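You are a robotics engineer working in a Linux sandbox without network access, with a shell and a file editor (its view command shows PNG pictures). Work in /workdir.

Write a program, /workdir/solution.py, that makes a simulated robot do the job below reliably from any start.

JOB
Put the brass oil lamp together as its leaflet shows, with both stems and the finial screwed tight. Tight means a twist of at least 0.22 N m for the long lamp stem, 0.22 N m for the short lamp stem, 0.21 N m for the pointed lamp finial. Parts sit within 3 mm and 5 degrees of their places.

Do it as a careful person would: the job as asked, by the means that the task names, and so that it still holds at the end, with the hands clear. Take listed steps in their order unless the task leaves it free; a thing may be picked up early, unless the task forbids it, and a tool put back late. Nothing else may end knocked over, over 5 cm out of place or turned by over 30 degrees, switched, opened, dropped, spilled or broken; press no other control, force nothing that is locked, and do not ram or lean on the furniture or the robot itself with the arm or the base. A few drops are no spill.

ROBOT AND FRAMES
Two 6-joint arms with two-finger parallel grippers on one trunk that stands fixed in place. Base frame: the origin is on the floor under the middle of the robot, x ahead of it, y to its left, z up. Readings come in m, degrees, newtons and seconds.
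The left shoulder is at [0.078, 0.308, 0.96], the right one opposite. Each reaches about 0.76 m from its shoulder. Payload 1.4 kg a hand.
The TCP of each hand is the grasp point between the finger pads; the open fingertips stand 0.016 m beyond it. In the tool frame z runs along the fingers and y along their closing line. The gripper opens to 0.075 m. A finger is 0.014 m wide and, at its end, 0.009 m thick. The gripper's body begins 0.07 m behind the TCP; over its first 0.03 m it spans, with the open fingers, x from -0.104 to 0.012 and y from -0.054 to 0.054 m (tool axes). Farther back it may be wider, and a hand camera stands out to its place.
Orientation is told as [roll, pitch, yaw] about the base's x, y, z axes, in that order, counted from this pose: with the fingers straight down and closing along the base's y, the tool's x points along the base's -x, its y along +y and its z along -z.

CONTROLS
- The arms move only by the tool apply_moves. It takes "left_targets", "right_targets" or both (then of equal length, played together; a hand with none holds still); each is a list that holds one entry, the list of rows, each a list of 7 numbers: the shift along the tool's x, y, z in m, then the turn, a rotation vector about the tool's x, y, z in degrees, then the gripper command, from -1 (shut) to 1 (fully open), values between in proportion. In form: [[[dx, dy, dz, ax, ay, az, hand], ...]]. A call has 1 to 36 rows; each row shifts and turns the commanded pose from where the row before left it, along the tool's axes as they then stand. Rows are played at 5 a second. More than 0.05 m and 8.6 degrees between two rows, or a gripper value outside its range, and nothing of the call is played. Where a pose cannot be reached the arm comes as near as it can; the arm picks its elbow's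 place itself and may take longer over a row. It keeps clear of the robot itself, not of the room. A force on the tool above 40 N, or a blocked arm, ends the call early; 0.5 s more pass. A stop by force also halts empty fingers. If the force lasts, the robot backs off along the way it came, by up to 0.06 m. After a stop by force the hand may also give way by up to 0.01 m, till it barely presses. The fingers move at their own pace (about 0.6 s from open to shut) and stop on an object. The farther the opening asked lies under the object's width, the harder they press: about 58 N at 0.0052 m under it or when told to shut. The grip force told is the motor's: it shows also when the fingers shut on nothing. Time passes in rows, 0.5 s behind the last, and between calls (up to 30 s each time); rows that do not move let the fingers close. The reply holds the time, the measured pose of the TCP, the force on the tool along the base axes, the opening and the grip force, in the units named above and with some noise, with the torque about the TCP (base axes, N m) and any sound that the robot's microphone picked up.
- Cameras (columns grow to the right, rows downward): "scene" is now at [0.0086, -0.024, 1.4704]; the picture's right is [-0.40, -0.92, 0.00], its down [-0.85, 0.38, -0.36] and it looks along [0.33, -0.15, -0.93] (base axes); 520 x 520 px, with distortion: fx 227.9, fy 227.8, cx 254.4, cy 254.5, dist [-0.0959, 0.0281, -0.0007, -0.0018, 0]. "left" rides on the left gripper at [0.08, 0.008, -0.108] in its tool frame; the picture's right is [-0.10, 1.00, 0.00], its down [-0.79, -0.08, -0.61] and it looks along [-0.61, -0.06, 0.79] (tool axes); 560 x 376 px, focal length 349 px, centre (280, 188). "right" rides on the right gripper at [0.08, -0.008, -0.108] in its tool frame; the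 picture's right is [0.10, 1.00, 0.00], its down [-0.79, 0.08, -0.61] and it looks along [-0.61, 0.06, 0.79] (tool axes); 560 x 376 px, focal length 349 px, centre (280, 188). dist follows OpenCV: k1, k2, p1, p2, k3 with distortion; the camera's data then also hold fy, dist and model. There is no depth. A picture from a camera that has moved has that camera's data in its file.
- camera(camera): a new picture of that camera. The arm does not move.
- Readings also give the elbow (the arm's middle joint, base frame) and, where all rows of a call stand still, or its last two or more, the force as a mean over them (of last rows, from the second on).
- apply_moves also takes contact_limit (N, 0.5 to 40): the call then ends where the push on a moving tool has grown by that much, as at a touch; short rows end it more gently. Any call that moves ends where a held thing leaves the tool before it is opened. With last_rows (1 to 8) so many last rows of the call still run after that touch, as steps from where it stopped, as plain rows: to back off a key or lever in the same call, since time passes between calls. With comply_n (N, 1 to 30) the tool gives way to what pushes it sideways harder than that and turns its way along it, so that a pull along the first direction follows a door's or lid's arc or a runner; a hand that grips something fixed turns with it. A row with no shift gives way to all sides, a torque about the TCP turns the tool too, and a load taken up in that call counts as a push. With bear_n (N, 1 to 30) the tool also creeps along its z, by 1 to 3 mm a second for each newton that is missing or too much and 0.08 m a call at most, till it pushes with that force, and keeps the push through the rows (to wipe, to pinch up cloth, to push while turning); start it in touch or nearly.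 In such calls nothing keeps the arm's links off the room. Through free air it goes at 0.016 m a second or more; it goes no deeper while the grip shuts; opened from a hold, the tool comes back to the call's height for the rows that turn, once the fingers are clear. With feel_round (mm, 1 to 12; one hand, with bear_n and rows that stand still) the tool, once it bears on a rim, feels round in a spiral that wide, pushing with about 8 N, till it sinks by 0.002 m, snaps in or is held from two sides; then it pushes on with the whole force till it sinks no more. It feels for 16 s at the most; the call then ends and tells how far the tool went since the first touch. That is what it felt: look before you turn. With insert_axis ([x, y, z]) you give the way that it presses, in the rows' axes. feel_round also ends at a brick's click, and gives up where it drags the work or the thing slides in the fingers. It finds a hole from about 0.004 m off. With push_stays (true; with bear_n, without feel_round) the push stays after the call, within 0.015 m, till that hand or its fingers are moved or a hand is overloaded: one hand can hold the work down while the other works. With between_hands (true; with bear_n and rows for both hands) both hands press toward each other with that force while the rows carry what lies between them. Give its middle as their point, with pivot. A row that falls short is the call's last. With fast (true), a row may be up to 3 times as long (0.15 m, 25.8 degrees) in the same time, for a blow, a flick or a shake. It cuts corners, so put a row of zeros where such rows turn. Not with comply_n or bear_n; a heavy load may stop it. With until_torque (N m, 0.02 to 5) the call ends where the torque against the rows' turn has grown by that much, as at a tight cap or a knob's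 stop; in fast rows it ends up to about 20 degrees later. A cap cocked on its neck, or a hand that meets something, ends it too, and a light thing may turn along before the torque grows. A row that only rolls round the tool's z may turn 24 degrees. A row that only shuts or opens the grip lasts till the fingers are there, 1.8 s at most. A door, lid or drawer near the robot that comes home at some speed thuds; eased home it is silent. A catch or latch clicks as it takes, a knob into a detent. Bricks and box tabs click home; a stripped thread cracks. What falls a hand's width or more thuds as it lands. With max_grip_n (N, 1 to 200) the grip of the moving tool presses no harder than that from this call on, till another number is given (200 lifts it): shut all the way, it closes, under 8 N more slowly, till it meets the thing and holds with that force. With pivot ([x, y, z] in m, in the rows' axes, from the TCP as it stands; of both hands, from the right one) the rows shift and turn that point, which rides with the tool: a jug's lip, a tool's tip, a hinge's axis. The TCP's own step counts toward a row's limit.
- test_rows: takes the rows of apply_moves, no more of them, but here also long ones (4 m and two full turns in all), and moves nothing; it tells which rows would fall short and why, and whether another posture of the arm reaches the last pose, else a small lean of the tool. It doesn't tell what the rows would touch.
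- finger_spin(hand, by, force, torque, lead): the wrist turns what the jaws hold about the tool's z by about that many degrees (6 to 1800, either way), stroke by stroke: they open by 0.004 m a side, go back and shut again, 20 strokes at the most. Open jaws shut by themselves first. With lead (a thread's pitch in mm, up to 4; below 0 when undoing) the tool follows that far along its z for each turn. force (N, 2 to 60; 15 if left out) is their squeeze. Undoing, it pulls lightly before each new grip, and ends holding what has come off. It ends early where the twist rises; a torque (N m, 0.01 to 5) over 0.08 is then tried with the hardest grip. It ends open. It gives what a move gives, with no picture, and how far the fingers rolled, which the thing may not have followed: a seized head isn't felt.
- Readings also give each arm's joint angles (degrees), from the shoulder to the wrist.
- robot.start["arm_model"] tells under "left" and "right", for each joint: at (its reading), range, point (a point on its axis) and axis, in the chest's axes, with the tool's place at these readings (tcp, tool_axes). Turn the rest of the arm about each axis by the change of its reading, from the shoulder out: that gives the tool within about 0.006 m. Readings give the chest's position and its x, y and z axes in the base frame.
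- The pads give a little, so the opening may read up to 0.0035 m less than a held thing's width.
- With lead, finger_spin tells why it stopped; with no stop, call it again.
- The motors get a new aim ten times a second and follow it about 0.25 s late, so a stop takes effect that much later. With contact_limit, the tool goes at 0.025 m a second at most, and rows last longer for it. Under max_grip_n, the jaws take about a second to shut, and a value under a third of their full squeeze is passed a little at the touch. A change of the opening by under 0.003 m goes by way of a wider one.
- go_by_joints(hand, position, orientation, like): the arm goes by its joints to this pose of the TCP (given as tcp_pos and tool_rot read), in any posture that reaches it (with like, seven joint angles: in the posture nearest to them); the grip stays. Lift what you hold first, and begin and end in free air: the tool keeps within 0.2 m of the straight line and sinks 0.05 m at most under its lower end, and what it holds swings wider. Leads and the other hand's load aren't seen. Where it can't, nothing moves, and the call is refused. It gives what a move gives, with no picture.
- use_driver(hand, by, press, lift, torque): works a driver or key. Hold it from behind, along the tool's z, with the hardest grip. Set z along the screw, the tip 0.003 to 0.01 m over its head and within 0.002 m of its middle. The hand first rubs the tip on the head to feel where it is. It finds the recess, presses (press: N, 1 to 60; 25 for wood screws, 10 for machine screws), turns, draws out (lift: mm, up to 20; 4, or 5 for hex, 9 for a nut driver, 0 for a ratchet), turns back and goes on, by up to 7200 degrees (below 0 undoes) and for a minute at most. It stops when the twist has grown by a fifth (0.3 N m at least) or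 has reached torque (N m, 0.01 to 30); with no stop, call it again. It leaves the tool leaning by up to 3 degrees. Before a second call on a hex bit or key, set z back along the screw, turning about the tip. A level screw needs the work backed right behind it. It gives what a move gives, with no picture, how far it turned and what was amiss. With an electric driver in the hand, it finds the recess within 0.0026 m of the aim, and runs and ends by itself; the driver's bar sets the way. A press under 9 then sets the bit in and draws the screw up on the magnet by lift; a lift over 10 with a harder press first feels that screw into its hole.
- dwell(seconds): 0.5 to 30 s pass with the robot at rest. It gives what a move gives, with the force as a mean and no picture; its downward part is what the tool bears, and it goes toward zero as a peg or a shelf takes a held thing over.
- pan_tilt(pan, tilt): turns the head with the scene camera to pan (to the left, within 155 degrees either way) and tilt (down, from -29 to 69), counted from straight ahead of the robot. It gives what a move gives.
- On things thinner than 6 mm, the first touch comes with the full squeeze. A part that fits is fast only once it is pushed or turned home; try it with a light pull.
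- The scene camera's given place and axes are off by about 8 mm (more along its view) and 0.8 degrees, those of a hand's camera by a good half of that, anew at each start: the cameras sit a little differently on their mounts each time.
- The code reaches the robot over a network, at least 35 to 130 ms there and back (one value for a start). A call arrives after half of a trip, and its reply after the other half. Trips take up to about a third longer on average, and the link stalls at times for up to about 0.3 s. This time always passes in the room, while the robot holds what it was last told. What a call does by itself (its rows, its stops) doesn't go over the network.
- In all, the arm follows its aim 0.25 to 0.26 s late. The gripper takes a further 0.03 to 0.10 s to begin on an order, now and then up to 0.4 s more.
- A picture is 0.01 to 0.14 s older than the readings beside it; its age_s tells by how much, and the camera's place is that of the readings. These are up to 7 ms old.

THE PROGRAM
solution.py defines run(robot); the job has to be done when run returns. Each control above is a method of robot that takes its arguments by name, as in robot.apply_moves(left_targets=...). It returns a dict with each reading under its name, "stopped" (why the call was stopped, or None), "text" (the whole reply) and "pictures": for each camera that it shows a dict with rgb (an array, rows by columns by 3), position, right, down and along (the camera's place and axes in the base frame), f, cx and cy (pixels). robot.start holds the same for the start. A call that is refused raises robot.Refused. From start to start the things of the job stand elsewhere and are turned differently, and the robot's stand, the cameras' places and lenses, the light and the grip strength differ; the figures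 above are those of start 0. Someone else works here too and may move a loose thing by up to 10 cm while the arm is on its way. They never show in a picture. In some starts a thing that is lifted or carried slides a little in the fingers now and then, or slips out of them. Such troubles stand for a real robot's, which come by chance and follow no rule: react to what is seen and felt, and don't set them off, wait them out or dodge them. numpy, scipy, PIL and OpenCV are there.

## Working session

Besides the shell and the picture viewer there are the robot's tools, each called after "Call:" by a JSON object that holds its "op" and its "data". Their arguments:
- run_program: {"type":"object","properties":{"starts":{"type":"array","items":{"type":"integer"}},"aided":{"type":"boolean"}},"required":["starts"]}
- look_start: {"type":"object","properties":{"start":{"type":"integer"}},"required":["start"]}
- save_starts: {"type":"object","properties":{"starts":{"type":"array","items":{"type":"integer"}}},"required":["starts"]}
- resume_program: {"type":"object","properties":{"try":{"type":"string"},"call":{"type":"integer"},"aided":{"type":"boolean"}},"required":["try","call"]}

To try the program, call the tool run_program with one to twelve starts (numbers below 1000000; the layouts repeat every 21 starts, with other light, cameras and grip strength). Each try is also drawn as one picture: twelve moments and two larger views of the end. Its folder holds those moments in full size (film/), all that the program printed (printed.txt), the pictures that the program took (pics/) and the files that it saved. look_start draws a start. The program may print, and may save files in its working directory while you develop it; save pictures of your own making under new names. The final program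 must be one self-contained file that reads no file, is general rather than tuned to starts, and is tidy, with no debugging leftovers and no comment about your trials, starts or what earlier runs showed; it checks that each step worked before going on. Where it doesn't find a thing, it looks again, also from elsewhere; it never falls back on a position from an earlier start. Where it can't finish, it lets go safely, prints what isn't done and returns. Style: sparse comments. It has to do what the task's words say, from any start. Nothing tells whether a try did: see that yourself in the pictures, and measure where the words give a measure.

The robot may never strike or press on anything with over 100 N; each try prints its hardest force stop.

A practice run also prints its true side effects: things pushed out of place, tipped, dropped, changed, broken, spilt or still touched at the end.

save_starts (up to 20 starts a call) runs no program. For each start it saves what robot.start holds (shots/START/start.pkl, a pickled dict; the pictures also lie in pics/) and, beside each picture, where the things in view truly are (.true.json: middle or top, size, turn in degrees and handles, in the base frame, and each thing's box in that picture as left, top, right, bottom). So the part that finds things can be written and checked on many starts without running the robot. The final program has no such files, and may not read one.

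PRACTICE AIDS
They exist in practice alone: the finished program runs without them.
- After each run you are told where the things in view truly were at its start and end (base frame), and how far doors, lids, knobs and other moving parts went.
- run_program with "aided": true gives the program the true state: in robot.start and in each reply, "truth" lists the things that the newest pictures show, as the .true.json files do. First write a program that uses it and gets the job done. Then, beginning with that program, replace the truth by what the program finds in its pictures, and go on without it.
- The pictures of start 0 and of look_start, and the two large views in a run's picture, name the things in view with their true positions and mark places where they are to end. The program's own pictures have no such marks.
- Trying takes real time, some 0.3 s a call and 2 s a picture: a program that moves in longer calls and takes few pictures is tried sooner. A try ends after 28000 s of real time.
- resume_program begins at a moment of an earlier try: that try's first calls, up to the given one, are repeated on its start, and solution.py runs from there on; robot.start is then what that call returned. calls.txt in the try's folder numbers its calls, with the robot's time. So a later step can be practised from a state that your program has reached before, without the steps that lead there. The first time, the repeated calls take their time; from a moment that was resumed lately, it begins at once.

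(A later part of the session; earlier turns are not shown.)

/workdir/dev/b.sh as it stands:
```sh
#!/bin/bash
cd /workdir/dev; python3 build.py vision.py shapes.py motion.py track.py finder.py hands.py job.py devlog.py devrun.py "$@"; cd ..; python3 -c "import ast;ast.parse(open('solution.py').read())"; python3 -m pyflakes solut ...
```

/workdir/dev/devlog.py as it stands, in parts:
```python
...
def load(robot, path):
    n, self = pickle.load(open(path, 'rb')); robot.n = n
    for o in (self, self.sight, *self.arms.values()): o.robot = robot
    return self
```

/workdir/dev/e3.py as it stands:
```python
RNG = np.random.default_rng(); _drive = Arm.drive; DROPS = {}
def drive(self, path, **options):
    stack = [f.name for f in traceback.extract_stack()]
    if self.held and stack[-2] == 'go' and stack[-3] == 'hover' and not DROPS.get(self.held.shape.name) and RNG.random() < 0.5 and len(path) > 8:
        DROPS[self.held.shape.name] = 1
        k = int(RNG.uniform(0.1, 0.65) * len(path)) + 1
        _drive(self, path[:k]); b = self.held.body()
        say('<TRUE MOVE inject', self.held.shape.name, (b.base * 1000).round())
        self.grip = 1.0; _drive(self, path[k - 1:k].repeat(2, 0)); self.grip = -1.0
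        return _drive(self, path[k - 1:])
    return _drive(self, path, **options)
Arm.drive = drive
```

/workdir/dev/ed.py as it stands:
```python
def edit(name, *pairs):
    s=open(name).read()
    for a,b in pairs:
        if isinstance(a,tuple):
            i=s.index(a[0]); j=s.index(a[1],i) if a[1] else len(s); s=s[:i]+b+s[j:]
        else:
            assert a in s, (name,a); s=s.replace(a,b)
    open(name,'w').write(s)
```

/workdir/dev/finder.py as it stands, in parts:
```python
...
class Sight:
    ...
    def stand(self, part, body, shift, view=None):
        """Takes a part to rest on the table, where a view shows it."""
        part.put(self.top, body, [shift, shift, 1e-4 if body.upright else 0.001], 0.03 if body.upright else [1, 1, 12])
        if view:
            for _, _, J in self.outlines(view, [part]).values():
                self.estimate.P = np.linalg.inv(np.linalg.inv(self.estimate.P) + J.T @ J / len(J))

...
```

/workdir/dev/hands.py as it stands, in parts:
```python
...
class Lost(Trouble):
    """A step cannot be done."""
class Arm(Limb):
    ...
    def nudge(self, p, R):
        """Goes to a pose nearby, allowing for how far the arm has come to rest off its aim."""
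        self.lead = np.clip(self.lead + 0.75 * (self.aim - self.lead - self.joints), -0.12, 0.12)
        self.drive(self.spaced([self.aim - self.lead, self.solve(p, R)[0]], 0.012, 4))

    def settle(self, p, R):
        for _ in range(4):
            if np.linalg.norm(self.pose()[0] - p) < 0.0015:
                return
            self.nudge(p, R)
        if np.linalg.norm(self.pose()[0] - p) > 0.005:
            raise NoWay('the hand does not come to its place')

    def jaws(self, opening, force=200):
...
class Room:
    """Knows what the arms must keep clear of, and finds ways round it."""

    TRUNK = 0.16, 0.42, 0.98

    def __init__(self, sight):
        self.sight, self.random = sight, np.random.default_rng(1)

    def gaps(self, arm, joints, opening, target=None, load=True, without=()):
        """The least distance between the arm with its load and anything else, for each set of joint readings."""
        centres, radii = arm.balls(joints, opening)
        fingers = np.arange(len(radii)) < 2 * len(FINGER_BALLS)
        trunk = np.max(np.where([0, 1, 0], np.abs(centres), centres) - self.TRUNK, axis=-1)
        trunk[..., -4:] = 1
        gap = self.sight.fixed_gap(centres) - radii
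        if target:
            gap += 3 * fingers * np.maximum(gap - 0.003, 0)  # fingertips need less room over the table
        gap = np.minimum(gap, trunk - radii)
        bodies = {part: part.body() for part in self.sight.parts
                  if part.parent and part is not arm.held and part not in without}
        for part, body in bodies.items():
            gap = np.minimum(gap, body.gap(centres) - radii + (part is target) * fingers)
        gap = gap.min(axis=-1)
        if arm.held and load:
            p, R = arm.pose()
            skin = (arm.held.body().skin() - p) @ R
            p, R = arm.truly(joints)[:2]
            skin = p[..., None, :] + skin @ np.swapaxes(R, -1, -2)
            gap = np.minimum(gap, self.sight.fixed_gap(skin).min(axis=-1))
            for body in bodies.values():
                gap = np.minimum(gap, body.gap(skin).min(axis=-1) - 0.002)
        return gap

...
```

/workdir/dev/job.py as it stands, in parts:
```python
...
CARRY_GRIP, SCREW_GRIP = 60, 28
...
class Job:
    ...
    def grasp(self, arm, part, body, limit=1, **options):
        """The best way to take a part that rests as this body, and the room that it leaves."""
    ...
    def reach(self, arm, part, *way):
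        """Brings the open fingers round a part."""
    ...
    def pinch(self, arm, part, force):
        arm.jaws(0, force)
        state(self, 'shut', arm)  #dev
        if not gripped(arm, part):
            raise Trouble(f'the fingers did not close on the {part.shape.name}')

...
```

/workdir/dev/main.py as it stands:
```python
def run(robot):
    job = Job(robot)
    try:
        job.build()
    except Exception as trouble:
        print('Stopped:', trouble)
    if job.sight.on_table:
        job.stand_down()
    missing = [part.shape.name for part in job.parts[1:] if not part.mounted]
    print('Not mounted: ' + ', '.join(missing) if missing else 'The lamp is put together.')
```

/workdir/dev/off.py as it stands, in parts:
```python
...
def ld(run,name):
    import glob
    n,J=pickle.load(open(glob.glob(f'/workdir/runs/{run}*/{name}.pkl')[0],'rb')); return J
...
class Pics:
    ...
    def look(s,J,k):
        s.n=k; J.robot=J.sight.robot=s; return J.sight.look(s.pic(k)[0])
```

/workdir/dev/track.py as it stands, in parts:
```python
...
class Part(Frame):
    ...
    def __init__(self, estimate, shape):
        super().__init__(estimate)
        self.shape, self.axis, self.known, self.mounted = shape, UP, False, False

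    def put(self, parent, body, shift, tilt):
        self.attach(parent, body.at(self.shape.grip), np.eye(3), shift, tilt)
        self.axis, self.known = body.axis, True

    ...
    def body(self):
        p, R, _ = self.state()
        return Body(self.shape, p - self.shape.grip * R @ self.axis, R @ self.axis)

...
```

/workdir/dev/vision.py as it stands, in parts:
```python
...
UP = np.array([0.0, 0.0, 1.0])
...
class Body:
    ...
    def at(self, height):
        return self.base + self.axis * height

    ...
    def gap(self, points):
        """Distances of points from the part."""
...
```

```bash
cd /workdir/dev; sed -n 1,330p job.py
```

```text
from hands import *

LEANS, YAWS = np.meshgrid(np.arange(20, 61, 5), np.arange(-85, 86, 5), indexing='ij')
LYING_GRASPS = np.array(np.meshgrid(np.arange(-20, 21, 10), np.arange(40, 141, 10), [0, 180], [0, 1])).reshape(4, -1)
TOWING = np.array(np.meshgrid(np.arange(-80, 81, 10), np.arange(20, 66, 5), np.arange(-90, 91, 30))).reshape(3, -1)
TOW_LAG = 0.008
STANDOFF, JAW_ROOM, EMPTY, LOW_GRIP = 0.09, 0.02, 0.003, 0.007
CARRY_GRIP, SCREW_GRIP = 60, 28
FINGERTIP = FINGER[2] * [1, 0, 1]


def open_width(part):
    return min(FULL_OPENING, part.shape.width + JAW_ROOM)


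def gripped(arm, part):
    return abs(arm.opening - part.shape.width + 0.001) < 0.006


def hold(body, yaw, lean, roll=0, low=0):
    """The tool pose that takes a part, low at its base or not; the lean counts from its axis, the heading round it."""
    shy = 0.003 if body.upright else 0.0075
    spot = body.at(np.where(low, LOW_GRIP, body.shape.grip)[..., None])
    return spot - shy * toward(yaw) @ body.axes.T, body.axes @ attitude(yaw, lean, roll)


class Job:
    def __init__(self, robot):
        self.robot, estimate = robot, Estimate()
        self.arms = {name: Arm(robot, name, estimate) for name in ('left', 'right')}
        self.sight = Sight(robot, estimate, self.arms)
        self.room = Room(self.sight)
        self.parts, self.foot = self.sight.parts, self.sight.parts[0]
        self.random, self.whim = np.random.default_rng(0), 0.0

    # Finding things

    def get_bearings(self):
        sight = self.sight
        for name, arm in self.arms.items():
            arm.camera_fitted = sight.fit_fingers(sight.prepare(View(self.robot.start['pictures'][name]), name))
            arm.drive(arm.spaced([arm.aim, arm.solve(*arm.home)[0]]))
        for pan in (0, -35, 35, None):
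            view = sight.take('scene')
            if sight.first_sight(view):
                break
            if pan is None:
                raise Trouble('the foot and the drip dish are not to be seen')
            self.robot.pan_tilt(pan=pan, tilt=65)
        self.survey(self.ready_first(self.parts[1].body().base)[0])
        sight.map_table(view)
        tell(self, *self.parts); say('leaflet', (sight.off_leaflet.depth < 0).sum(), sight.sides.round(2).tolist(), sight.walls * 1000, 'table', (sight.on_table.depth > 0).sum())  #dev

    def viewpoints(self, arm, spots, margin):
        """Free poses, picked at random, in which the hand's camera faces one of the spots."""
        n = 400
        spots = spots[self.random.integers(len(spots), size=n)]
        yaw, lean, roll, back = self.random.uniform([-55, 0, -20, 0.08], [55, 45, 20, 0.24], (n, 4)).T
        R = attitude(heading((spots - arm.chain.base).T) + yaw, lean, roll)
        p = spots - R @ arm.mount[1][:, 2] * back[:, None] + R @ arm.mount[1][:, 1] * 0.05
        joints, slack = arm.solve(p, R)
        ok = (slack > 6) & (self.room.gaps(arm, joints, FULL_OPENING) > margin) & ((p + R @ arm.mount[0])[:, 0] > 0.2)
        return joints[ok]

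    def survey(self, arm):
        """Looks at the parts from many sides, which tells how the arm truly stands."""
        self.clear_for(arm)
        visited = []
        for k in range(8):
            spots = np.array([part.body().base for part in self.parts if part.found])
            if not len(spots):
                raise Trouble('the parts are out of sight')
            choices = self.viewpoints(arm, 0.6 * spots + 0.4 * spots.mean(axis=0), 0.09 if k < 2 else 0.05)
            if not len(choices):
                continue
            novelty = np.min([np.linalg.norm((choices - joints) * [2, 1, 1, 1, 1, 1], axis=1) for joints in visited]
                             or [-np.abs(choices[:, 4])], axis=0)
            visited.append(choices[novelty.argmax()])
            self.look_from(arm, visited[-1])
        arm.calibrated = True

    def look_from(self, arm, joints):
        with suppress(NoWay):
            self.room.go(arm, *arm.truly(joints)[:2])
        return self.sight.look(arm.name)

    def park(self, arm):
        if np.linalg.norm(arm.pose()[0] - arm.home[0]) > 0.03:
            self.room.go(arm, *arm.home)

    def clear_for(self, arm):
        for other in self.arms.values():
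            if other is not arm:
                self.park(other)

    def use(self, arm):
        self.clear_for(arm)
        if not arm.calibrated:
            self.survey(arm)

    def look_near(self, spots, margin):
        """Points a hand's camera at one of the spots."""
        for arm in self.ready_first(spots[0]):
            for joints in self.viewpoints(arm, spots, margin)[:1]:
                self.use(arm)
                return self.look_from(arm, joints)

    def find(self, *needed):
        """Makes sure that the parts' places are known, looking from elsewhere if need be."""
        self.sight.look('scene')
        for attempt in range(13):
            lost = [part for part in (needed if attempt else self.parts) if not part.found]
            if not lost:
                return
            self.sight.toppled |= attempt > 1
            if attempt % 3 == 0:
                self.clear_for(None)
                if attempt:
                    self.robot.pan_tilt(pan=heading(self.foot.body().base) + (20, 0, -20)[attempt // 3 % 3], tilt=65)
                self.sight.look('scene')
            else:
                around = lost[0] if lost[0].parent and attempt % 3 == 1 else self.foot
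                self.look_near(around.body().base + self.random.normal(0, 0.07, (50, 3)) * [1, 1, 0], 0.1)
        if lost := [part.shape.name for part in needed if not part.found]:
            raise Lost('cannot find the ' + ' and the '.join(lost))

    # Planning

    def best_of(self, ease, cost):
        """The flat index of the choice that is possible, roomy and cheap; after setbacks chance has a say."""
        return np.argmax(ease + 100 * (ease > 0) - cost + self.random.uniform(0, self.whim, ease.shape))

    def ready_first(self, spot):
        return sorted(self.arms.values(), key=lambda arm: np.linalg.norm(spot - arm.chain.base) - arm.calibrated
                      + self.random.uniform(0, self.whim))

    def ease(self, arm, part, p, R, shifts, opening=None, **options):
        """How much room an arm has at poses and their shifts: 0 is just enough, 1 is plenty."""
        joints, slack = arm.solve(np.array([p + shift for shift in shifts]), R)
        ease = np.minimum(1, (slack - 1.5) / 12).min(axis=0)
        opening = open_width(part) if opening is None else opening
        for poses in joints:
            near = ease > -2
            gap = self.room.gaps(arm, poses[near], opening, part, False, **options)
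            ease[near] = np.minimum(ease[near], (gap - 0.003) / 0.012)
        return ease

    def seat_height(self, part):
        return sum(shape.seat for shape in LEAFLET_ORDER[:self.parts.index(part)])

    def tip_height(self, part):
        return max(self.seat_height(other) + other.shape.height for other in self.parts[:self.parts.index(part)])

    def on_lamp(self, part, height):
        lamp = self.foot.body()
        return Body(part.shape, lamp.at(height), lamp.axis)

    def height(self, part):
        lamp = self.foot.body()
        return (part.body().base - lamp.base) @ lamp.axis

    def mounting_leans(self, arm, part):
        """For each lean, the room that the arm has to bring a part onto the lamp."""
        body = self.on_lamp(part, self.seat_height(part))
        p, R = hold(body, heading(body.base - arm.chain.base) + YAWS, LEANS)
        rise = self.tip_height(part) - self.seat_height(part) + 0.015
        ease = self.ease(arm, part, p, R, (0, rise * UP, -0.05 * R[..., 2]), without=[part])
        return np.where(LEANS > part.shape.lean, -1, ease - np.abs(YAWS) / 200).max(axis=1, keepdims=True)

    def grasp(self, arm, part, body, limit=1, **options):
        """The best way to take a part that rests as this body, and the room that it leaves."""
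        if body.upright:
            ways = heading(body.base - arm.chain.base) + YAWS, LEANS
            cost = np.abs(YAWS) / 150 + np.abs(LEANS - 27) / 50
        else:
            yaw, lean, roll, low = ways = LYING_GRASPS
            cost = np.abs(yaw) / 50 + lean / 25 + roll / 150 + 5 * low
        p, R = hold(body, *ways)
        shifts = [0.03 * UP] + [-back * R[..., 2] for back in np.linspace(0, STANDOFF, 5)]
        ease = np.minimum(limit, self.ease(arm, part, p, R, shifts, **options))
        best = self.best_of(ease, cost - limit / 2)
        return [values.flat[best] for values in ways], ease.max()

    def free_spots(self, part, radius, near, avoid):
        """Places on the bare table with room round them, the nearest first."""
        spots = Plan.points(self.sight.table)[::5, ::5].reshape(-1, 3)
        room = np.minimum(self.sight.on_bare(spots), self.sight.on_table(spots) - 0.02)
        for other in self.parts:
            if other.parent and other is not part:
                gap = distance.cdist(spots[:, :2], other.body().skin()[:, :2]).min(axis=1)
                room = np.minimum(room, gap - (0.155 if other is avoid else 0.025))
        spots = spots[(room > radius) & (spots[:, 0] > 0.27)]
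        return spots[np.argsort(np.linalg.norm(spots - near, axis=1))]

    # Handling

    def see(self, arm, part, least=0.5):
        """Looks at a part on the table or the lamp, which has to be where it was."""
        before = part.body()
        (self.foot if part.parent is self.foot else part).loosen([0.002, 0.002, 0], [0, 0, 3 * (not before.upright)])
        share = self.sight.look(arm.name).get(part, 0)
        body = part.body()
        if not part.found or np.linalg.norm(body.base - before.base) > 0.02 or angle(body.axis, before.axis) > 15:
            raise Trouble(f'the {part.shape.name} has been moved')
        if share < least:
            part.known = part.mounted or part is self.foot
            raise Trouble(f'the {part.shape.name} does not look as it should')

    def reach(self, arm, part, *way):
        """Brings the open fingers round a part."""
        p, R = hold(part.body(), *way)
        self.room.go(arm, p - STANDOFF * R[:, 2], R)
        arm.jaws(open_width(part))
        self.see(arm, part)
        p, R = hold(part.body(), *way)
        arm.line(p - 0.035 * R[:, 2], R)
        self.see(arm, part)
        arm.nudge(*hold(part.body(), *way))
        self.see(arm, part, 0.4)
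        arm.settle(*hold(part.body(), *way))

    def pinch(self, arm, part, force):
        arm.jaws(0, force)
        state(self, 'shut', arm)  #dev
        if not gripped(arm, part):
            raise Trouble(f'the fingers did not close on the {part.shape.name}')

    def pick(self, arm, part, *way):
        say('pick', part.shape.name, arm.name, round(way[0] - part.body().upright * heading(part.body().base - arm.chain.base)), way[1:])  #dev
        self.reach(arm, part, *way)
        self.pinch(arm, part, CARRY_GRIP)
        body, (p, R) = part.body(), arm.pose()
        body.base += R[:, 1] * ((p - body.at(part.shape.grip)) @ R[:, 1])
        part.put(arm, body, 0.0007, 0.7)
        arm.held, arm.held_at = part, (p - body.base) @ body.axis
        in_hand(self, arm)  #dev
        arm.line(p + (0.035 if body.upright else 0.01 + part.shape.grip) * UP, R)
        self.check_load(arm)

    def look_at_load(self, arm):
        """Sees how the held part sits in the fingers now; returns what else is seen."""
        if arm.reading['grasp_force'] < SCREW_GRIP / 2:
            arm.rest()
        if arm.opening < EMPTY:
            raise Trouble(f'the {arm.held.shape.name} has slipped out')
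        arm.held.loosen(0.0005, 0.7)
        seen = self.sight.look(arm.name)
        in_hand(self, arm)  #dev
        return seen

    def check_load(self, arm):
        seen, part = self.look_at_load(arm), arm.held
        slid = np.linalg.norm(part.body().at(arm.held_at) - arm.pose()[0])
        if seen.get(part, 0) < 0.5 or slid > 0.018 or not gripped(arm, part):
            raise Trouble(f'the {part.shape.name} has slipped')
        return seen

    def carrying(self, arm, body, yaw, tilt=0):
        """The tool pose that holds its load as this body, turned to a heading round it and tilted that way."""
        load, (p, R) = arm.held.body(), arm.pose()
        T = body.axes @ attitude(yaw, tilt) @ TOOL_DOWN @ frame(load.axis, np.cross(R[:, 1], load.axis)).T
        return body.base + T @ (p - load.base), T @ R

    def carrying_way(self, arm, body, rise, wobble=0):
        """The best heading and tilt to set the load down as this body from above, or None."""
        yaw, tilt = np.meshgrid(np.arange(-180, 180, 5), np.unique(np.linspace(-wobble, wobble, 5)))
        p, R = self.carrying(arm, body, yaw, tilt)
        ease = self.ease(arm, arm.held, p, R, (0, rise * UP, -0.05 * R[..., 2]))
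        best = self.best_of(ease, np.abs(arm.solve(p, R)[0][..., 4:]).sum(axis=-1) / 2.3 + np.abs(tilt) / 12)
        return (yaw.flat[best], tilt.flat[best]) if ease.flat[best] > 0 else None

    def let_go(self, arm, rest=None):
        """Leaves the load on the lamp, or resting on the table as the given body."""
        part, arm.held = arm.held, None
        height = self.height(part) if part.shape.tight else self.seat_height(part)
        if rest:
            self.sight.stand(part, rest, 0.004)
        else:
            part.put(self.foot, self.on_lamp(part, height), [0.0005, 0.0005, 0.003], 0.5)
        arm.jaws(open_width(part))
        self.back_off(arm)

    def back_off(self, arm, by=0.06):
        p, R = arm.aimed()
        arm.line(p - by * R[:, 2], R)

    def resting_place(self, arm, avoid):
        """Where and how to stand the load, or else to lay it so that it can be stood up from there."""
        part, shape, here = arm.held, arm.held.shape, arm.pose()[0]
        for spot in self.free_spots(part, shape.radius, here, avoid)[:300]:
            body = shape.resting(spot)
            if (way := self.carrying_way(arm, body, 0.03, shape.wobble)) and self.access(part, body) > 0.3:
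                return body, way
        handy = np.where((LYING_GRASPS[1] <= 60) & ~LYING_GRASPS[2:].any(axis=0), 1, -1)
        for spot in self.free_spots(part, 0.7 * shape.height, here, avoid)[:90:3]:
            for body in (shape.resting(spot, axis) for axis in shape.rests[1::2]):
                if (way := self.carrying_way(arm, body, 0.03)) and self.grasp(arm, part, body, handy)[1] > 0.1:
                    return body, way
        raise Lost(f'there is no place to put the {shape.name} down')

    def put_down(self, arm, avoid=None):
        """Sets the load on a free spot, well away from a part to avoid."""
        for _ in range(4):
            body, way = self.resting_place(arm, avoid)
            say('put down', body.base * 1000, body.axis, way)  #dev
            p, R = self.carrying(arm, body, *way)
            self.room.go(arm, p + 0.028 * UP, R)
            self.look_at_load(arm)
            if angle(self.carrying(arm, body, *way)[1][:, 2], R[:, 2]) < 10:
                break
        p, R = self.carrying(arm, body, *way)
        arm.nudge(p + 0.014 * UP, R)
        sure = self.look_at_load(arm).get(arm.held, 0) > 0.5
        p, R = self.carrying(arm, body, *way)
        arm.nudge(p + 0.01 * UP, R)
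        arm.line(p - (0.003 if sure else 0.012) * UP, R, 0.002, contact_limit=8)
        state(self, 'set down', arm)  #dev
        body.base[:2] = arm.held.body().base[:2]
        self.let_go(arm, body)

    # Mounting

    def watch_lamp(self, arm):
        before = self.foot.body().base
        self.foot.loosen([0.001, 0.001, 0])
        seen = self.check_load(arm)
        if not any(part.whole is self.foot for part in seen):
            self.sight.look('scene')
        if not self.foot.found:
            raise Trouble('the lamp is out of sight')
```

```bash
cd /workdir/dev; sed -n 331,660p job.py
```

```text
        return np.linalg.norm(self.foot.body().base - before) < 0.01

    def hover(self, arm, part):
        """Holds a part just over the stud; returns the tool's heading."""
        tip, seat = self.tip_height(part), self.seat_height(part)
        for _ in range(3):
            if not (way := self.carrying_way(arm, self.on_lamp(part, seat), tip - seat + 0.02)):
                break
            yaw = way[0]
            self.room.go(arm, *self.carrying(arm, self.on_lamp(part, tip + 0.02), yaw))
            if self.watch_lamp(arm):
                self.sight.look('scene')
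                return yaw
        raise Trouble(f'cannot bring the {part.shape.name} over the lamp')

    def tap(self, arm, part, yaw):
        """Tries spot after spot with a light touch, till the part's hole has taken the stud."""
        tip, miss = self.tip_height(part), np.zeros(3)
        for above in (0.012, 0.007):
            arm.nudge(*self.carrying(arm, self.on_lamp(part, tip + above), yaw))
        for n in range(45):
            spot = self.on_lamp(part, tip + 0.002)
            spot.base += frame(UP, toward(yaw)) @ (np.sqrt(n) * toward(137.5 * n) * [0.00055, 0.00032, 0])
            p, R = self.carrying(arm, spot, yaw)
            above = [[*arm.aimed()[0][:2], p[2] + 0.006]] + [p - miss + rise * UP for rise in (0.007, 0.004, 0.0015, 0)]
            if arm.solve(p + 0.004 * UP, R)[1] < -1:
                raise NoWay(f'the {part.shape.name} is held too awkwardly')
            arm.through(above, R)
            miss = np.clip(miss + 0.4 * (part.body().base - spot.base), -0.006, 0.006)
            if n % 4 == 0 and not self.watch_lamp(arm):
                raise Trouble('the lamp has been moved')
            a = (part.body().base - self.foot.body().at(tip)) @ frame(UP, toward(yaw)) * 1000  #dev
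            arm.shift((tip - 0.004 - self.height(part)) * UP)
            say('   TAP', a, (part.body().base - self.foot.body().at(tip)) @ frame(UP, toward(yaw)) * 1000, arm.reading['force'])  #dev
            if self.height(part) < tip - 0.0025:
                arm.shift(-0.0035 * UP)
                self.watch_lamp(arm)
                say('   IN?', (part.body().base - self.foot.body().at(tip)) @ frame(UP, toward(yaw)) * 1000, arm.reading['force'], true_of(self, part))  #dev
                if self.height(part) < tip - 0.0033:
                    return
        raise Trouble(f'the {part.shape.name} does not go on the stud')

    def thread(self, arm, part):
        """Lowers the held part over the stud, onto its seat or the start of its thread."""
        self.tap(arm, part, self.hover(arm, part))
        goal = self.tip_height(part) - 0.009 if part.shape.tight else self.seat_height(part) - 0.002
        for push in (12,) if part.shape.tight else (12, 18, 24):
            if self.height(part) > goal + 0.004:
                arm.shift((goal - self.height(part)) * UP, contact_limit=push)
                state(self, 'seated h %.1f' % ((self.height(part) - self.seat_height(part)) * 1000), arm)  #dev
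        self.let_go(arm)

    def stroke(self, arm, part):
        """The lean and the first and last headings of the longest stroke round a part on the lamp."""
        body = part.body()
        yaws = heading(body.base - arm.chain.base) + YAWS
        p, R = hold(body, yaws, LEANS)
        ok = (self.ease(arm, part, p, R, [0]) > 0.4) & (np.abs(YAWS) <= 65)
        ok &= self.ease(arm, part, p, R, [-STANDOFF * R[..., 2]]) > 0
        runs = [(lean, *row[where][[-1, 0]]) for lean, row, line in zip(LEANS[:, 0], yaws, ok)
                for where, in ndimage.find_objects(ndimage.label(line)[0])]
        return max(runs, key=lambda run: run[1] - run[2] - abs(run[0] - 35), default=(0, 0, 0))

    def swing(self, arm, part, lean, start, end, step, sink=0.0, **options):
        """Turns the tool round a part's axis."""
        s = np.linspace(0, 1, int(abs(end - start) / step) + 2)[1:]
        p, R = hold(part.body(), start + s * (end - start), lean)
        return arm.drive(arm.solve(p - sink * s[:, None] * UP, R)[0], **options)

    def tighten(self, arm, part, lean, yaw, last):
        """Turns a part in small steps, weighing the twist beyond the arm's own friction; tells whether it is tight."""
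        def twist(by):
            arm.drive(arm.solve(*hold(part.body(), np.full(3, yaw - by), lean))[0])
            return arm.reading['moment'][2]

        friction = np.mean([twist(by) for by in (2, 4, 6)][1:])
        self.pinch(arm, part, CARRY_GRIP)
        twists = [0]
        while 6 + 2 * len(twists) < min(52, yaw - last) and np.mean(twists[-2:]) < part.shape.tight + 0.17:
            twists.append(twist(6 + 2 * len(twists)) - friction)
        say('   TWIST %.2f' % friction, np.round(twists, 2).tolist(), true_of(self, part), true_of(self, self.foot))  #dev
        arm.jaws(open_width(part))
        return np.mean(twists[-2:]) > part.shape.tight + 0.1

    def screw(self, part):
        """Turns a part down its thread, stroke by stroke, till it is tight."""
        strokes = {arm: self.stroke(arm, part) for arm in self.arms.values()}
        arm = max(strokes, key=lambda arm: strokes[arm][1] - strokes[arm][2] + 60 * arm.calibrated)
        self.use(arm)
        lean, first, last = self.stroke(arm, part)
        say('screw', arm.name, lean, first, last)  #dev
        if first - last < 40:
            raise Trouble(f'there is no room to turn the {part.shape.name}')
        self.reach(arm, part, first, lean)
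        turned = 0
        while turned < 3600:
            self.pinch(arm, part, SCREW_GRIP)
            snug = self.swing(arm, part, lean, first, last, 6, 0.001, until_torque=part.shape.tight)
            snug |= arm.reading['moment'][2] > 0.25
            turned += first - last
            state(self, 'turned %d' % turned, arm)  #dev
            arm.jaws(open_width(part))
            if snug:
                start = min(first, (first + last) / 2 + 25)
                self.take_up(arm, part, lean, start)
                if self.tighten(arm, part, lean, start, last):
                    return self.back_off(arm)
            self.take_up(arm, part, lean, first)
        raise Trouble(f'the {part.shape.name} does not come tight')

    def take_up(self, arm, part, lean, yaw):
        """Brings the open fingers round a part on the lamp to a new heading."""
        arm.lead = np.zeros(6)
        self.swing(arm, part, lean, yaw + (heading(arm.aimed()[1][:, 2]) - yaw + 180) % 360 - 180, yaw, 7)
        part.loosen([0.0002, 0.0002, 0.001], 0.2)
        self.see(arm, part, 0.4)
        say('   h %.1f' % ((self.height(part) - self.seat_height(part)) * 1000), true_of(self, part), true_of(self, self.foot))  #dev
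        arm.settle(*hold(part.body(), yaw, lean))

    # Getting at things

    def access(self, part, body, **options):
        """The most room that an arm has to take a part standing as this body and mount it."""
        return max(self.grasp(arm, part, body, self.mounting_leans(arm, part), **options)[1]
                   for arm in self.arms.values())

    def take(self, part, to_mount):
        """Picks a part up, if an arm can; returns that arm."""
        for arm in self.ready_first(part.body().base):
            for _ in range(2):
                way, ease = self.grasp(arm, part, part.body(), self.mounting_leans(arm, part) if to_mount else 1)
                if ease <= 0:
                    break
                self.use(arm)
            else:
                self.pick(arm, part, *way)
                return arm

    def towing(self, arm, part):
        """A tool pose with a fingertip inside a dish's rim, and the shift that draws the dish best toward reach."""
        body, (radius, height) = part.body(), part.shape.ledge
        inward = heading(arm.chain.base - body.base)
        others = [other.body() for other in self.parts if other.parent and other is not part]
        least, plans = min(self.access(part, body), 0) + 0.15, []
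        for way in toward(inward + np.arange(-80, 81, 20)):
            R, cost = attitude(inward + 180 + TOWING[0], *TOWING[1:]), np.abs(TOWING[[0, 2]]).sum(axis=0) / 150
            p, ease = body.at(height) + radius * way - R @ FINGERTIP, 1
            for length in np.arange(0, 0.17, 0.015):
                shifts = length * way + 0.004 * UP, length * way + 0.034 * UP
                ease = np.minimum(ease, self.ease(arm, part, p, R, shifts, 0, without=[part]))
                p, R, cost, ease = (values[ease > 0] for values in (p, R, cost, ease))
                end = Body(part.shape, body.base + length * way)
                if not len(p) or length and (min(other.gap(end.skin()).min() for other in others) < 0.006
                                             or self.sight.on_table(end.base) < part.shape.radius):
                    break
                if length > TOW_LAG:
                    end.base -= TOW_LAG * way
                    k = self.best_of(ease, cost)
                    access = self.access(part, end, without=[part])
                    if access > least:
                        plans.append((min(access, 0.4) + 0.2 * ease[k] - 2 * length, p[k], R[k], length * way))
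                    if access > 0.4:
                        break
        return plans and max(plans, key=lambda plan: plan[0])[1:]

    def tow(self, arm, part):
        """Draws a dish nearer, if the arm can."""
        if not (plan := self.towing(arm, part)):
            return False
        if not arm.calibrated:
            self.use(arm)
            return True
        self.clear_for(arm)
        (p, R, shift), before = plan, part.body().base
        say('tow', p * 1000, shift * 1000, heading(R[:, 2]), angle(R[:, 2], -UP))  #dev
        arm.jaws(0, 10)
        self.room.go(arm, p + 0.034 * UP, R)
        self.see(arm, part, 0.4)
        arm.nudge(p + part.body().base - before + 0.018 * UP, R)
        self.see(arm, part, 0.4)
        p = p + part.body().base - before
        arm.settle(p + 0.012 * UP, R)
        arm.line(p - 0.003 * UP, R, 0.002)
        state(self, 'pressed', arm)  #dev
        for _ in range(3):
            arm.shift((p + shift - arm.pose()[0]) * [1, 1, 0], 0.005)
            state(self, 'towed', arm)  #dev
        arm.line(p + shift + 0.034 * UP, R)
        self.sight.stand(part, Body(part.shape, before + shift - TOW_LAG * unit(shift)), 0.015)
        self.sight.look(arm.name)
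        tell(self, part)  #dev
        return True

    def move(self, part, avoid):
        """Stands a part elsewhere, if an arm can take it."""
        self.find(part)
        if not part.body().upright:
            for _ in range(2):
                part.loosen([0.003, 0.003, 0], [0, 0, 5])
                self.look_near(part.body().at(part.shape.middle)[None], 0.04)
            self.find(part)
            tell(self, part)  #dev
        if arm := self.take(part, False):
            self.put_down(arm, avoid)
        return bool(arm)

    def make_way(self, part):
        """Moves a part that cannot be taken as it stands, or what is in its way."""
        body = part.body()
        gaps = {other: body.gap(other.body().skin()).min() for other in self.parts[1:]
                if other.parent is self.sight.top and other is not part}
        near = [other for other in sorted(gaps, key=gaps.get) if gaps[other] < 0.1]
        blocking = (other for other in gaps
                    if any(self.grasp(arm, part, body, without=[other])[1] > 0.2 for arm in self.arms.values()))
        if not (self.move(part, None) or any(self.move(other, part) for other in blocking)
                or part.shape.ledge and any(self.tow(arm, part) for arm in self.ready_first(body.base))
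                or any(self.move(other, part) for other in near)):
            raise Lost(f'the {part.shape.name} is out of reach')

    def fetch(self, part):
        """Picks a part up with an arm that can mount it; returns that arm."""
        for _ in range(9):
            if part.body().upright and (arm := self.take(part, True)):
                return arm
            self.make_way(part)
            self.find(part)
        raise Trouble(f'cannot get at the {part.shape.name}')

    def check_seat(self, part):
        arm = min(self.arms.values(), key=lambda arm: np.linalg.norm(arm.pose()[0] - part.body().base))
        part.loosen([0.0002, 0.0002, 0.002])
        self.see(arm, part)
        for _ in range(3):
            say('   seat %.1f' % ((self.height(part) - self.seat_height(part)) * 1000))  #dev
            if abs(self.height(part) - self.seat_height(part)) < 0.0025:
                part.mounted = True
                return
            part.loosen([0.0002, 0.0002, 0.002])
            self.look_near(part.body().base[None], 0.04)
        raise Trouble(f'the {part.shape.name} is not on its seat')

    def unload(self, arm):
        """Puts the load away, or notes that it is gone."""
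        part, (p, R) = arm.held, arm.pose()
        arm.rest()
        tip, height = self.tip_height(part), self.height(part)
        at_stud = np.linalg.norm(part.body().base - self.foot.body().at(height)) < 0.01 and height < tip + 0.01
        if arm.opening < EMPTY:
            arm.held, self.sight.toppled = None, True
            if at_stud:
                fallen = self.on_lamp(part, self.seat_height(part) + 0.005 * (part.shape.tight > 0))
                part.put(self.foot, fallen, 0.004, 1)
            else:
                self.sight.suppose(part, part.shape.resting(np.r_[part.body().base[:2], self.sight.table]))
            return
        if at_stud:
            arm.line(p + (tip + 0.02 - height) * UP, R, 0.004)
        self.put_down(arm)

    def recover(self):
        """Gets the hands empty and out of the way."""
        for arm in self.arms.values():
            arm.lead = np.zeros(6)
            if arm.held:
                self.unload(arm)
            if arm.grip < 0 and arm.opening > EMPTY:
                arm.jaws(min(FULL_OPENING, max(arm.opening + JAW_ROOM, 0.055)))
            if self.room.gaps(arm, arm.joints, arm.opening) < 0.015:
                self.room.retreat(arm)

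    def mount(self, part):
        for attempt in range(10):
            self.whim = 0.25 * max(0, attempt - 1)
            try:
                if attempt:
                    self.recover()
                self.find(self.foot, part)
                if part.parent is not self.foot:
                    self.thread(self.fetch(part), part)
                if part.shape.tight:
                    self.screw(part)
                return self.check_seat(part)
            except Lost:
                raise
            except Trouble as trouble:
                say('TROUBLE', trouble); print('trouble:', part.shape.name, str(trouble)[:70])  #dev
                last = trouble
        raise last

    def build(self):
        self.get_bearings()
        for part in self.parts[1:]:
            checkpoint(self, part.shape.name.split()[0])  #dev
            self.mount(part)

    def abandon(self, arm):
        """Lowers the load onto the table just as it is held."""
        body, (p, R) = arm.held.body(), arm.pose()
        lowest = np.vstack([body.skin(), *arm.fingers()])[:, 2].min()
        for spot in self.free_spots(arm.held, 0.05, p, None)[:200:10]:
            goal = p + spot - [*body.at(body.shape.middle)[:2], lowest]
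            with suppress(NoWay):
                self.room.go(arm, goal + 0.03 * UP, R)
                arm.line(goal - 0.005 * UP, R, 0.002, contact_limit=8)
                return self.let_go(arm, body.shape.resting(spot))

    def stand_down(self):
        """Leaves the hands empty and clear of everything."""
        for _ in range(3):
            with suppress(Trouble):
                self.recover()
                return self.clear_for(None)
            for arm in self.arms.values():
                with suppress(Trouble):
                    self.abandon(arm) if arm.held else self.park(arm)
```

```bash
cd /workdir/dev; mkdir -p bak5; cp vision.py shapes.py motion.py track.py finder.py hands.py job.py main.py bak5/; for s in 45 47; do echo == $s; grep -n -E "TROUBLE|FRESH|inject" ../runs/034_start$s/log.txt | cut -c1-200 | head -14; done
cat > t25.py <<'E'
from off import *
J=ld('034_start44','exc')
for p in J.parts: 
    b=p.body(); print(p.shape.name,p.known,p.mounted,b.base*1000,b.axis.round(2).tolist())
for part in (J.parts[4],J.parts[6]):
    for arm in J.arms.values():
        print(part.shape.name,arm.name,J.grasp(arm,part,part.body()),[ (o.shape.name,J.grasp(arm,part,part.body(),without=[o])) for o in J.parts if o is not part and o.parent is J.sight.top])
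E
python3 t25.py
```

```text
== 45
22:[23] look right [0.3 0.1 0.3] [ 0.  -0.1  0. ] drip 0.84/257 ['FRESH drip dish']
23:TROUBLE the drip dish has been moved
33:<TRUE MOVE inject drip dish [ 595. -166.  836.]
34:TROUBLE the drip dish has slipped out
36:[46] look scene [-0.2 -0.7 -0.1] [ 0.1 -0.   0.2] lamp 0.82/50 drip 0.81/78 long 0.84/38 bead 0.85/26 shor 0.92/34 oil  0.53/36 fini 0.95/24 ['FRESH drip dish']
40:TROUBLE the drip dish does not look as it should
42:[50] look scene [-0.1 -0.3  0.1] [ 0. -0.  0.] lamp 0.81/50 drip 0.76/60 long 0.82/40 bead 0.86/26 shor 0.92/34 oil  0.41/9 fini 0.95/24 ['FRESH drip dish']
46:TROUBLE the drip dish does not look as it should
47:[54] look scene [-0.3 -0.5  0.1] [ 0.1 -0.   0.1] lamp 0.81/51 drip 0.75/58 long 0.78/40 bead 0.86/26 shor 0.91/34 oil  0.49/11 fini 0.95/24 ['FRESH drip dish']
52:TROUBLE the drip dish does not look as it should
53:[58] look scene [ 0.  -0.2  0.1] [0. 0. 0.] lamp 0.87/19 drip 0.76/88 long 0.82/40 bead 0.86/26 shor 0.90/34 oil  0.66/15 fini 0.96/24 ['FRESH drip dish', 'FRESH lamp foot']
59:[61] look right [ 0.4 -0.1 -0.9] [ 0.  0. -0.] oil  0.72/74 fini 0.98/34 ['FRESH lamp foot']
60:TROUBLE the drip dish does not look as it should
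61:[62] look scene [0.  0.  0.1] [ 0.  0. -0.] drip 0.72/84 long 0.82/40 bead 0.86/26 shor 0.93/34 fini 0.95/24 ['FRESH drip dish']
== 47
28:TROUBLE stopped in row 10 (right hand): the held thing left the tool; the commanded pose is now the measured one
29:[34] look scene [-0.4 -0.2 -0.8] [ 0.  -0.1  0.2] lamp 0.76/52 drip 0.92/50 long 0.84/37 bead 0.97/20 shor 0.92/28 oil  0.86/10 fini 0.98/22 ['FRESH drip dish']
32:TROUBLE the drip dish does not look as it should
33:[38] look scene [-0.1  0.  -0.2] [-0.  -0.   0.1] lamp 0.79/53 drip 0.89/62 long 0.87/36 bead 0.98/20 shor 0.92/31 oil  0.79/16 fini 0.98/22 ['FRESH drip dish']
36:TROUBLE the drip dish does not look as it should
37:[42] look scene [ 0.1 -0.1 -0.2] [0. 0. 0.] lamp 0.77/52 drip 0.89/58 long 0.82/36 bead 0.97/20 shor 0.91/31 oil  0.85/14 fini 0.98/22 ['FRESH drip dish']
40:TROUBLE the drip dish does not look as it should
41:[46] look scene [ 0.   0.  -0.2] [-0. -0.  0.] lamp 0.81/53 drip 0.89/61 long 0.82/37 bead 0.97/20 shor 0.94/28 oil  0.77/15 fini 0.98/22 ['FRESH drip dish']
44:TROUBLE the drip dish does not look as it should
45:[50] look scene [-0.   0.  -0.2] [-0. -0.  0.] lamp 0.80/53 drip 0.89/61 long 0.81/38 bead 0.97/20 shor 0.90/31 oil  0.78/15 fini 0.98/22 ['FRESH drip dish']
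48:TROUBLE the drip dish does not look as it should
49:[54] look scene [ 0.  -0.  -0.2] [ 0. -0. -0.] lamp 0.78/52 drip 0.90/58 long 0.78/38 bead 0.97/20 shor 0.91/31 oil  0.85/14 fini 0.98/22 ['FRESH drip dish']
52:TROUBLE the drip dish does not look as it should
53:[58] look scene [ 0.  -0.  -0.1] [ 0. -0.  0.] lamp 0.78/51 drip 0.90/58 long 0.78/38 bead 0.97/20 shor 0.95/28 oil  0.92/13 fini 0.98/22 ['FRESH drip dish']
lamp foot True False [423.4 -96.4 733.2] [-0.0, -0.0, 1.0]
drip dish True True [423.6 -96.9 779.1] [-0.0, 0.0, 1.0]
long stem True True [423.7 -96.4 806.9] [-0.0, -0.0, 1.0]
bead True True [423.7 -96.  885.2] [0.01, 0.0, 1.0]
short stem True False [344.6  23.5 751. ] [0.51, 0.86, -0.02]
oil dish True False [ 506.8 -262.2  732.7] [-0.0, 0.0, 1.0]
finial True False [331.4  61.4 732.9] [-0.0, -0.0, 1.0]
short stem left ([np.int64(0), np.int64(60), np.int64(0), np.int64(0)], np.float64(-0.2335916714121898)) [('lamp foot', ([np.int64(0), np.int64(60), np.int64(0), np.int64(0)], np.float64(-0.2335916714121898))), ('oil dish', ([np.int64(0), np.int64(60), np.int64(0), np.int64(0)], np.float64(-0.2335916714121898))), ('finial', ([np.int64(0), np.int64(70), np.int64(0), np.int64(0)], np.float64(1.0)))]
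short stem right ([np.int64(-10), np.int64(90), np.int64(0), np.int64(0)], np.float64(-0.24253931712525145)) [('lamp foot', ([np.int64(-10), np.int64(90), np.int64(0), np.int64(0)], np.float64(-0.24253931712525145))), ('oil dish', ([np.int64(-10), np.int64(90), np.int64(0), np.int64(0)], np.float64(-0.24253931712525145))), ('finial', ([np.int64(0), np.int64(100), np.int64(0), np.int64(0)], np.float64(1.0)))]
finial left ([np.float64(-31.348852690674768), np.int64(25)], np.float64(-0.0965561225785356)) [('lamp foot', ([np.float64(-31.348852690674768), np.int64(25)], np.float64(-0.0965561225785356))), ('short stem', ([np.float64(-41.34885269067477), np.int64(30)], np.float64(1.0))), ('oil dish', ([np.float64(-31.348852690674768), np.int64(25)], np.float64(-0.0965561225785356)))]
finial right ([np.float64(53.10190383467158), np.int64(25)], np.float64(-0.10051669615010421)) [('lamp foot', ([np.float64(53.10190383467158), np.int64(25)], np.float64(-0.10051669615010421))), ('short stem', ([np.float64(53.10190383467158), np.int64(30)], np.float64(1.0))), ('oil dish', ([np.float64(53.10190383467158), np.int64(25)], np.float64(-0.10051669615010421)))]
```

```bash
cd /workdir/dev; cat > p15.py <<'E'
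from ed import edit
edit('track.py',("self.shape, self.axis, self.known, self.mounted = shape, UP, False, False","self.shape, self.axis = shape, UP\n        self.known = self.mounted = self.askew = False"))
edit('finder.py',(('''        """Takes a part to rest on the table, where a view shows it."""''','        if view:\n'),'''        """Takes a part to rest on the table where a view shows it; one that may be askew can lean on another."""
        rise, tilt = (0.005, 6) if part.askew else (1e-4, 0.03) if body.upright else (0.001, 1)
        part.put(self.top, body, [shift, shift, rise], [tilt, tilt, 0.03 if body.upright else 12])
'''))
edit('hands.py',("        self.sight, self.random = sight, np.random.default_rng(1)\n","        self.sight, self.random, self.leeway = sight, np.random.default_rng(1), 0.0\n"),
 ("body.gap(centres) - radii + (part is target) * fingers)","body.gap(centres) - radii + (1 if part is target else self.leeway) * fingers)"),
 ('''    """Knows what the arms must keep clear of, and finds ways round it."""''','''    """Knows what the arms must keep clear of, and finds ways round it; with leeway, fingers may brush parts."""'''),
 ("""            self.nudge(p, R)
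        if np.linalg""","""            self.nudge(p, R)
            if np.linalg.norm(self.reading['force']) > 30:
                break
        if np.linalg"""))
edit('job.py',("""            part.known = part.mounted or part is self.foot
""","""            part.known = part.mounted or part is self.foot
            part.askew = not part.known
"""),
("""        self.reach(arm, part, *way)
        self.pinch(arm, part, CARRY_GRIP)
""","""        self.room.leeway = 0.0
        self.reach(arm, part, *way)
        self.pinch(arm, part, CARRY_GRIP)
"""),
("        arm.held, arm.held_at = part, (p - body.base) @ body.axis\n","        arm.held, arm.held_at, part.askew = part, (p - body.base) @ body.axis, False\n"),
("""            raise Lost(f'the {part.shape.name} is out of reach')
""","""            if self.room.leeway >= 0.006:
                raise Lost(f'the {part.shape.name} is out of reach')
            self.room.leeway += 0.003
"""),
("            arm.held, self.sight.toppled = None, True\n","            arm.held, self.sight.toppled, part.askew = None, True, bool(part.shape.ledge)\n"),
("""        for _ in range(9):
            if part.body().upright and""","""        for _ in range(12):
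            if part.body().upright and"""))
E
python3 p15.py; ./b.sh; cat > t26.py <<'E'
from off import *
for run in ('034_start45','034_start47'):
    J=ld(run,'exc'); P=Pics(run)
    for p in J.parts: p.askew=False
    d=J.parts[1]; d.askew=True; d.known=False
    fs=sorted(glob.glob(P.d+'/*.png'))[-6:]; print([f.split('/')[-1] for f in fs])
    for f in fs:
        k=int(f.split('/')[-1][:3]); seen=P.look(J,k); b=d.body(); print('   ',b.at(0.014)*1000,np.degrees(b.axis[:2]),d.known,seen.get(d))
    print([ (t['name'],t.get('centre'),t.get('tilt')) for t in pickle.load(open(P.d+'/../calls.pkl','rb'))[-1][3].values()][:2])
E
python3 t26.py 2>&1 | cut -c1-220; ls ../runs/034_start45 | grep -v jpg
```

```text
['114_scene.png', '115_scene.png', '118_right.png', '119_scene.png', '121_scene.png', '124_right.png']
      miss [('finial', array([ 5.4, 24. ]), False)]
[114] look scene [0.  0.  0.1] [ 0.  0. -0.] lamp 0.58/47 long 0.79/41 bead 0.85/26 shor 0.93/33 ['FRESH lamp foot']
    [ 493.8 -129.4  746.8] [ 0. -0.] False None
[115] look scene [-0.  0.  0.] [ 0.  0. -0.] lamp 0.66/44 long 0.77/41 bead 0.82/26 shor 0.91/33 
    [ 493.8 -129.5  746.8] [ 0. -0.] False None
[118] look right [-0.3  0.9 -0.4] [0.1 0.  0.4] lamp 0.87/237 drip 0.84/186 oil  0.84/98 fini 0.96/36 ['FRESH drip dish', 'FRESH finial']
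    [ 603.7 -151.8  753.6] [8.3 4.2] True 0.8365467814712402
[119] look scene [-0.1 -0.1 -0.1] [ 0. -0.  0.] lamp 0.82/34 drip 0.90/15 long 0.81/41 bead 0.85/26 shor 0.92/34 fini 0.97/24 
    [ 603.9 -151.8  753.7] [8.3 4.2] True None
[121] look scene [-0.1 -0.1 -0. ] [ 0. -0.  0.] lamp 0.80/34 drip 0.91/17 long 0.84/40 bead 0.85/26 shor 0.90/34 fini 0.97/24 
    [ 603.9 -151.8  753.8] [8.3 4.2] True 0.9075898327924833
[124] look right [ 0.5 -0.2 -0.3] [ 0.1 -0.   0.1] lamp 0.84/225 drip 0.81/180 oil  0.81/87 fini 0.91/66 
    [ 603.7 -151.7  753.9] [8.3 4.2] True 0.8085921047246076
[('lamp foot', [0.496, -0.139, 0.773], 0), ('round drip dish', [0.601, -0.166, 0.752], 10)]
['090_left.png', '093_left.png', '098_right.png', '099_scene.png', '102_right.png', '104_right.png']
[90] look left [ 0.2 -0.3  0. ] [ 0.  -0.1  0.1] lamp 0.83/53 drip 0.91/131 long 0.82/61 bead 0.83/108 shor 0.96/84 oil  0.85/59 fini 0.92/74 ['FRESH drip dish']
    [ 577.2 -130.6  751.7] [3.9 1.3] True 0.9093429091796418
[93] look left [0.5 0.3 0.1] [-0.   0.1  0.2] lamp 0.82/84 drip 0.91/108 bead 0.85/65 shor 0.94/119 fini 0.96/75 
    [ 579.5 -133.5  750.4] [3.8 1.6] True 0.9128860205966076
[98] look right [ 0.3 -0.   0.3] [-0.  -0.1 -0. ] lamp 0.91/32 drip 0.83/289 fini 0.92/100 
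    [ 580.2 -134.3  749.9] [3.9 1.7] True 0.8287001791502102
[99] look scene [-0.  -0.1 -0.1] [ 0. -0.  0.] lamp 0.79/54 drip 0.80/47 long 0.80/38 bead 0.99/10 oil  0.88/11 
    [ 580.2 -134.2  749.9] [3.9 1.7] True 0.8018192650337588
[102] look right [ 0.3 -0.6  0.1] [-0.   0.  -0.3] drip 0.90/237 oil  0.97/39 
    [ 580.3 -134.   749.8] [3.9 1.6] True 0.8969496587737358
[104] look right [-0.6  0.7  0.1] [0.  0.1 0. ] lamp 0.98/8 drip 0.83/297 oil  0.92/21 
    [ 580.3 -134.   749.7] [3.9 1.6] True 0.826672738955546
[('lamp foot', [0.467, -0.174, 0.773], 0), ('round drip dish', [0.584, -0.144, 0.747], 4)]
calls.pkl
calls.txt
drip.pkl
exc.pkl
film
film.png
log.txt
pics
printed.txt
solution.py
```

```bash
cd /workdir/dev; ./b.sh e3.py; cat s1.py
```

```text
import sys,glob,re,pickle,numpy as np
for d in sorted(sum((glob.glob(f'/workdir/runs/{a}*') for a in sys.argv[1:]),[])):
    L=open(d+'/log.txt').read().split('\n');out=[];taps=0
    for l in L:
        if l.startswith('CHECKPOINT'): out.append('\n  '+l.split()[1][:4]+'@'+l.split()[2])
        elif l.startswith('pick'): out.append('pick('+re.sub(r'np.int64|[(),]','',l[5:])+')')
        elif l.startswith(('TROUBLE','EXC','NOWAY')): out.append('!!'+l[:150])
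        elif l.startswith(('put down','tow','screw')): out.append(re.sub(r'np.\w+64|\s+',' ',l)[:44] if l.startswith('screw') else l[:3].upper())
        elif 'TRUE MOVE' in l: out.append('<'+l.strip()[:90]+'>')
        elif l.startswith('   TAP'): taps+=1
        elif l.startswith('   IN?'): out.append('in%d'%taps);taps=0
        elif 'TWIST' in l: t=eval(l[l.index('['):l.index(']')+1]);out.append('tw%.2f/%d'%(np.mean(t[-2:]),len(t)))
        elif 'reseat' in l: out.append('R')
        elif 'shaken' in l: out.append('s')
        elif l.startswith('      miss'): out.append('m')
        elif l.startswith('   seat'): out.append('seat'+l.split()[1])
    print(d.split('/')[-1],' '.join(out))
```

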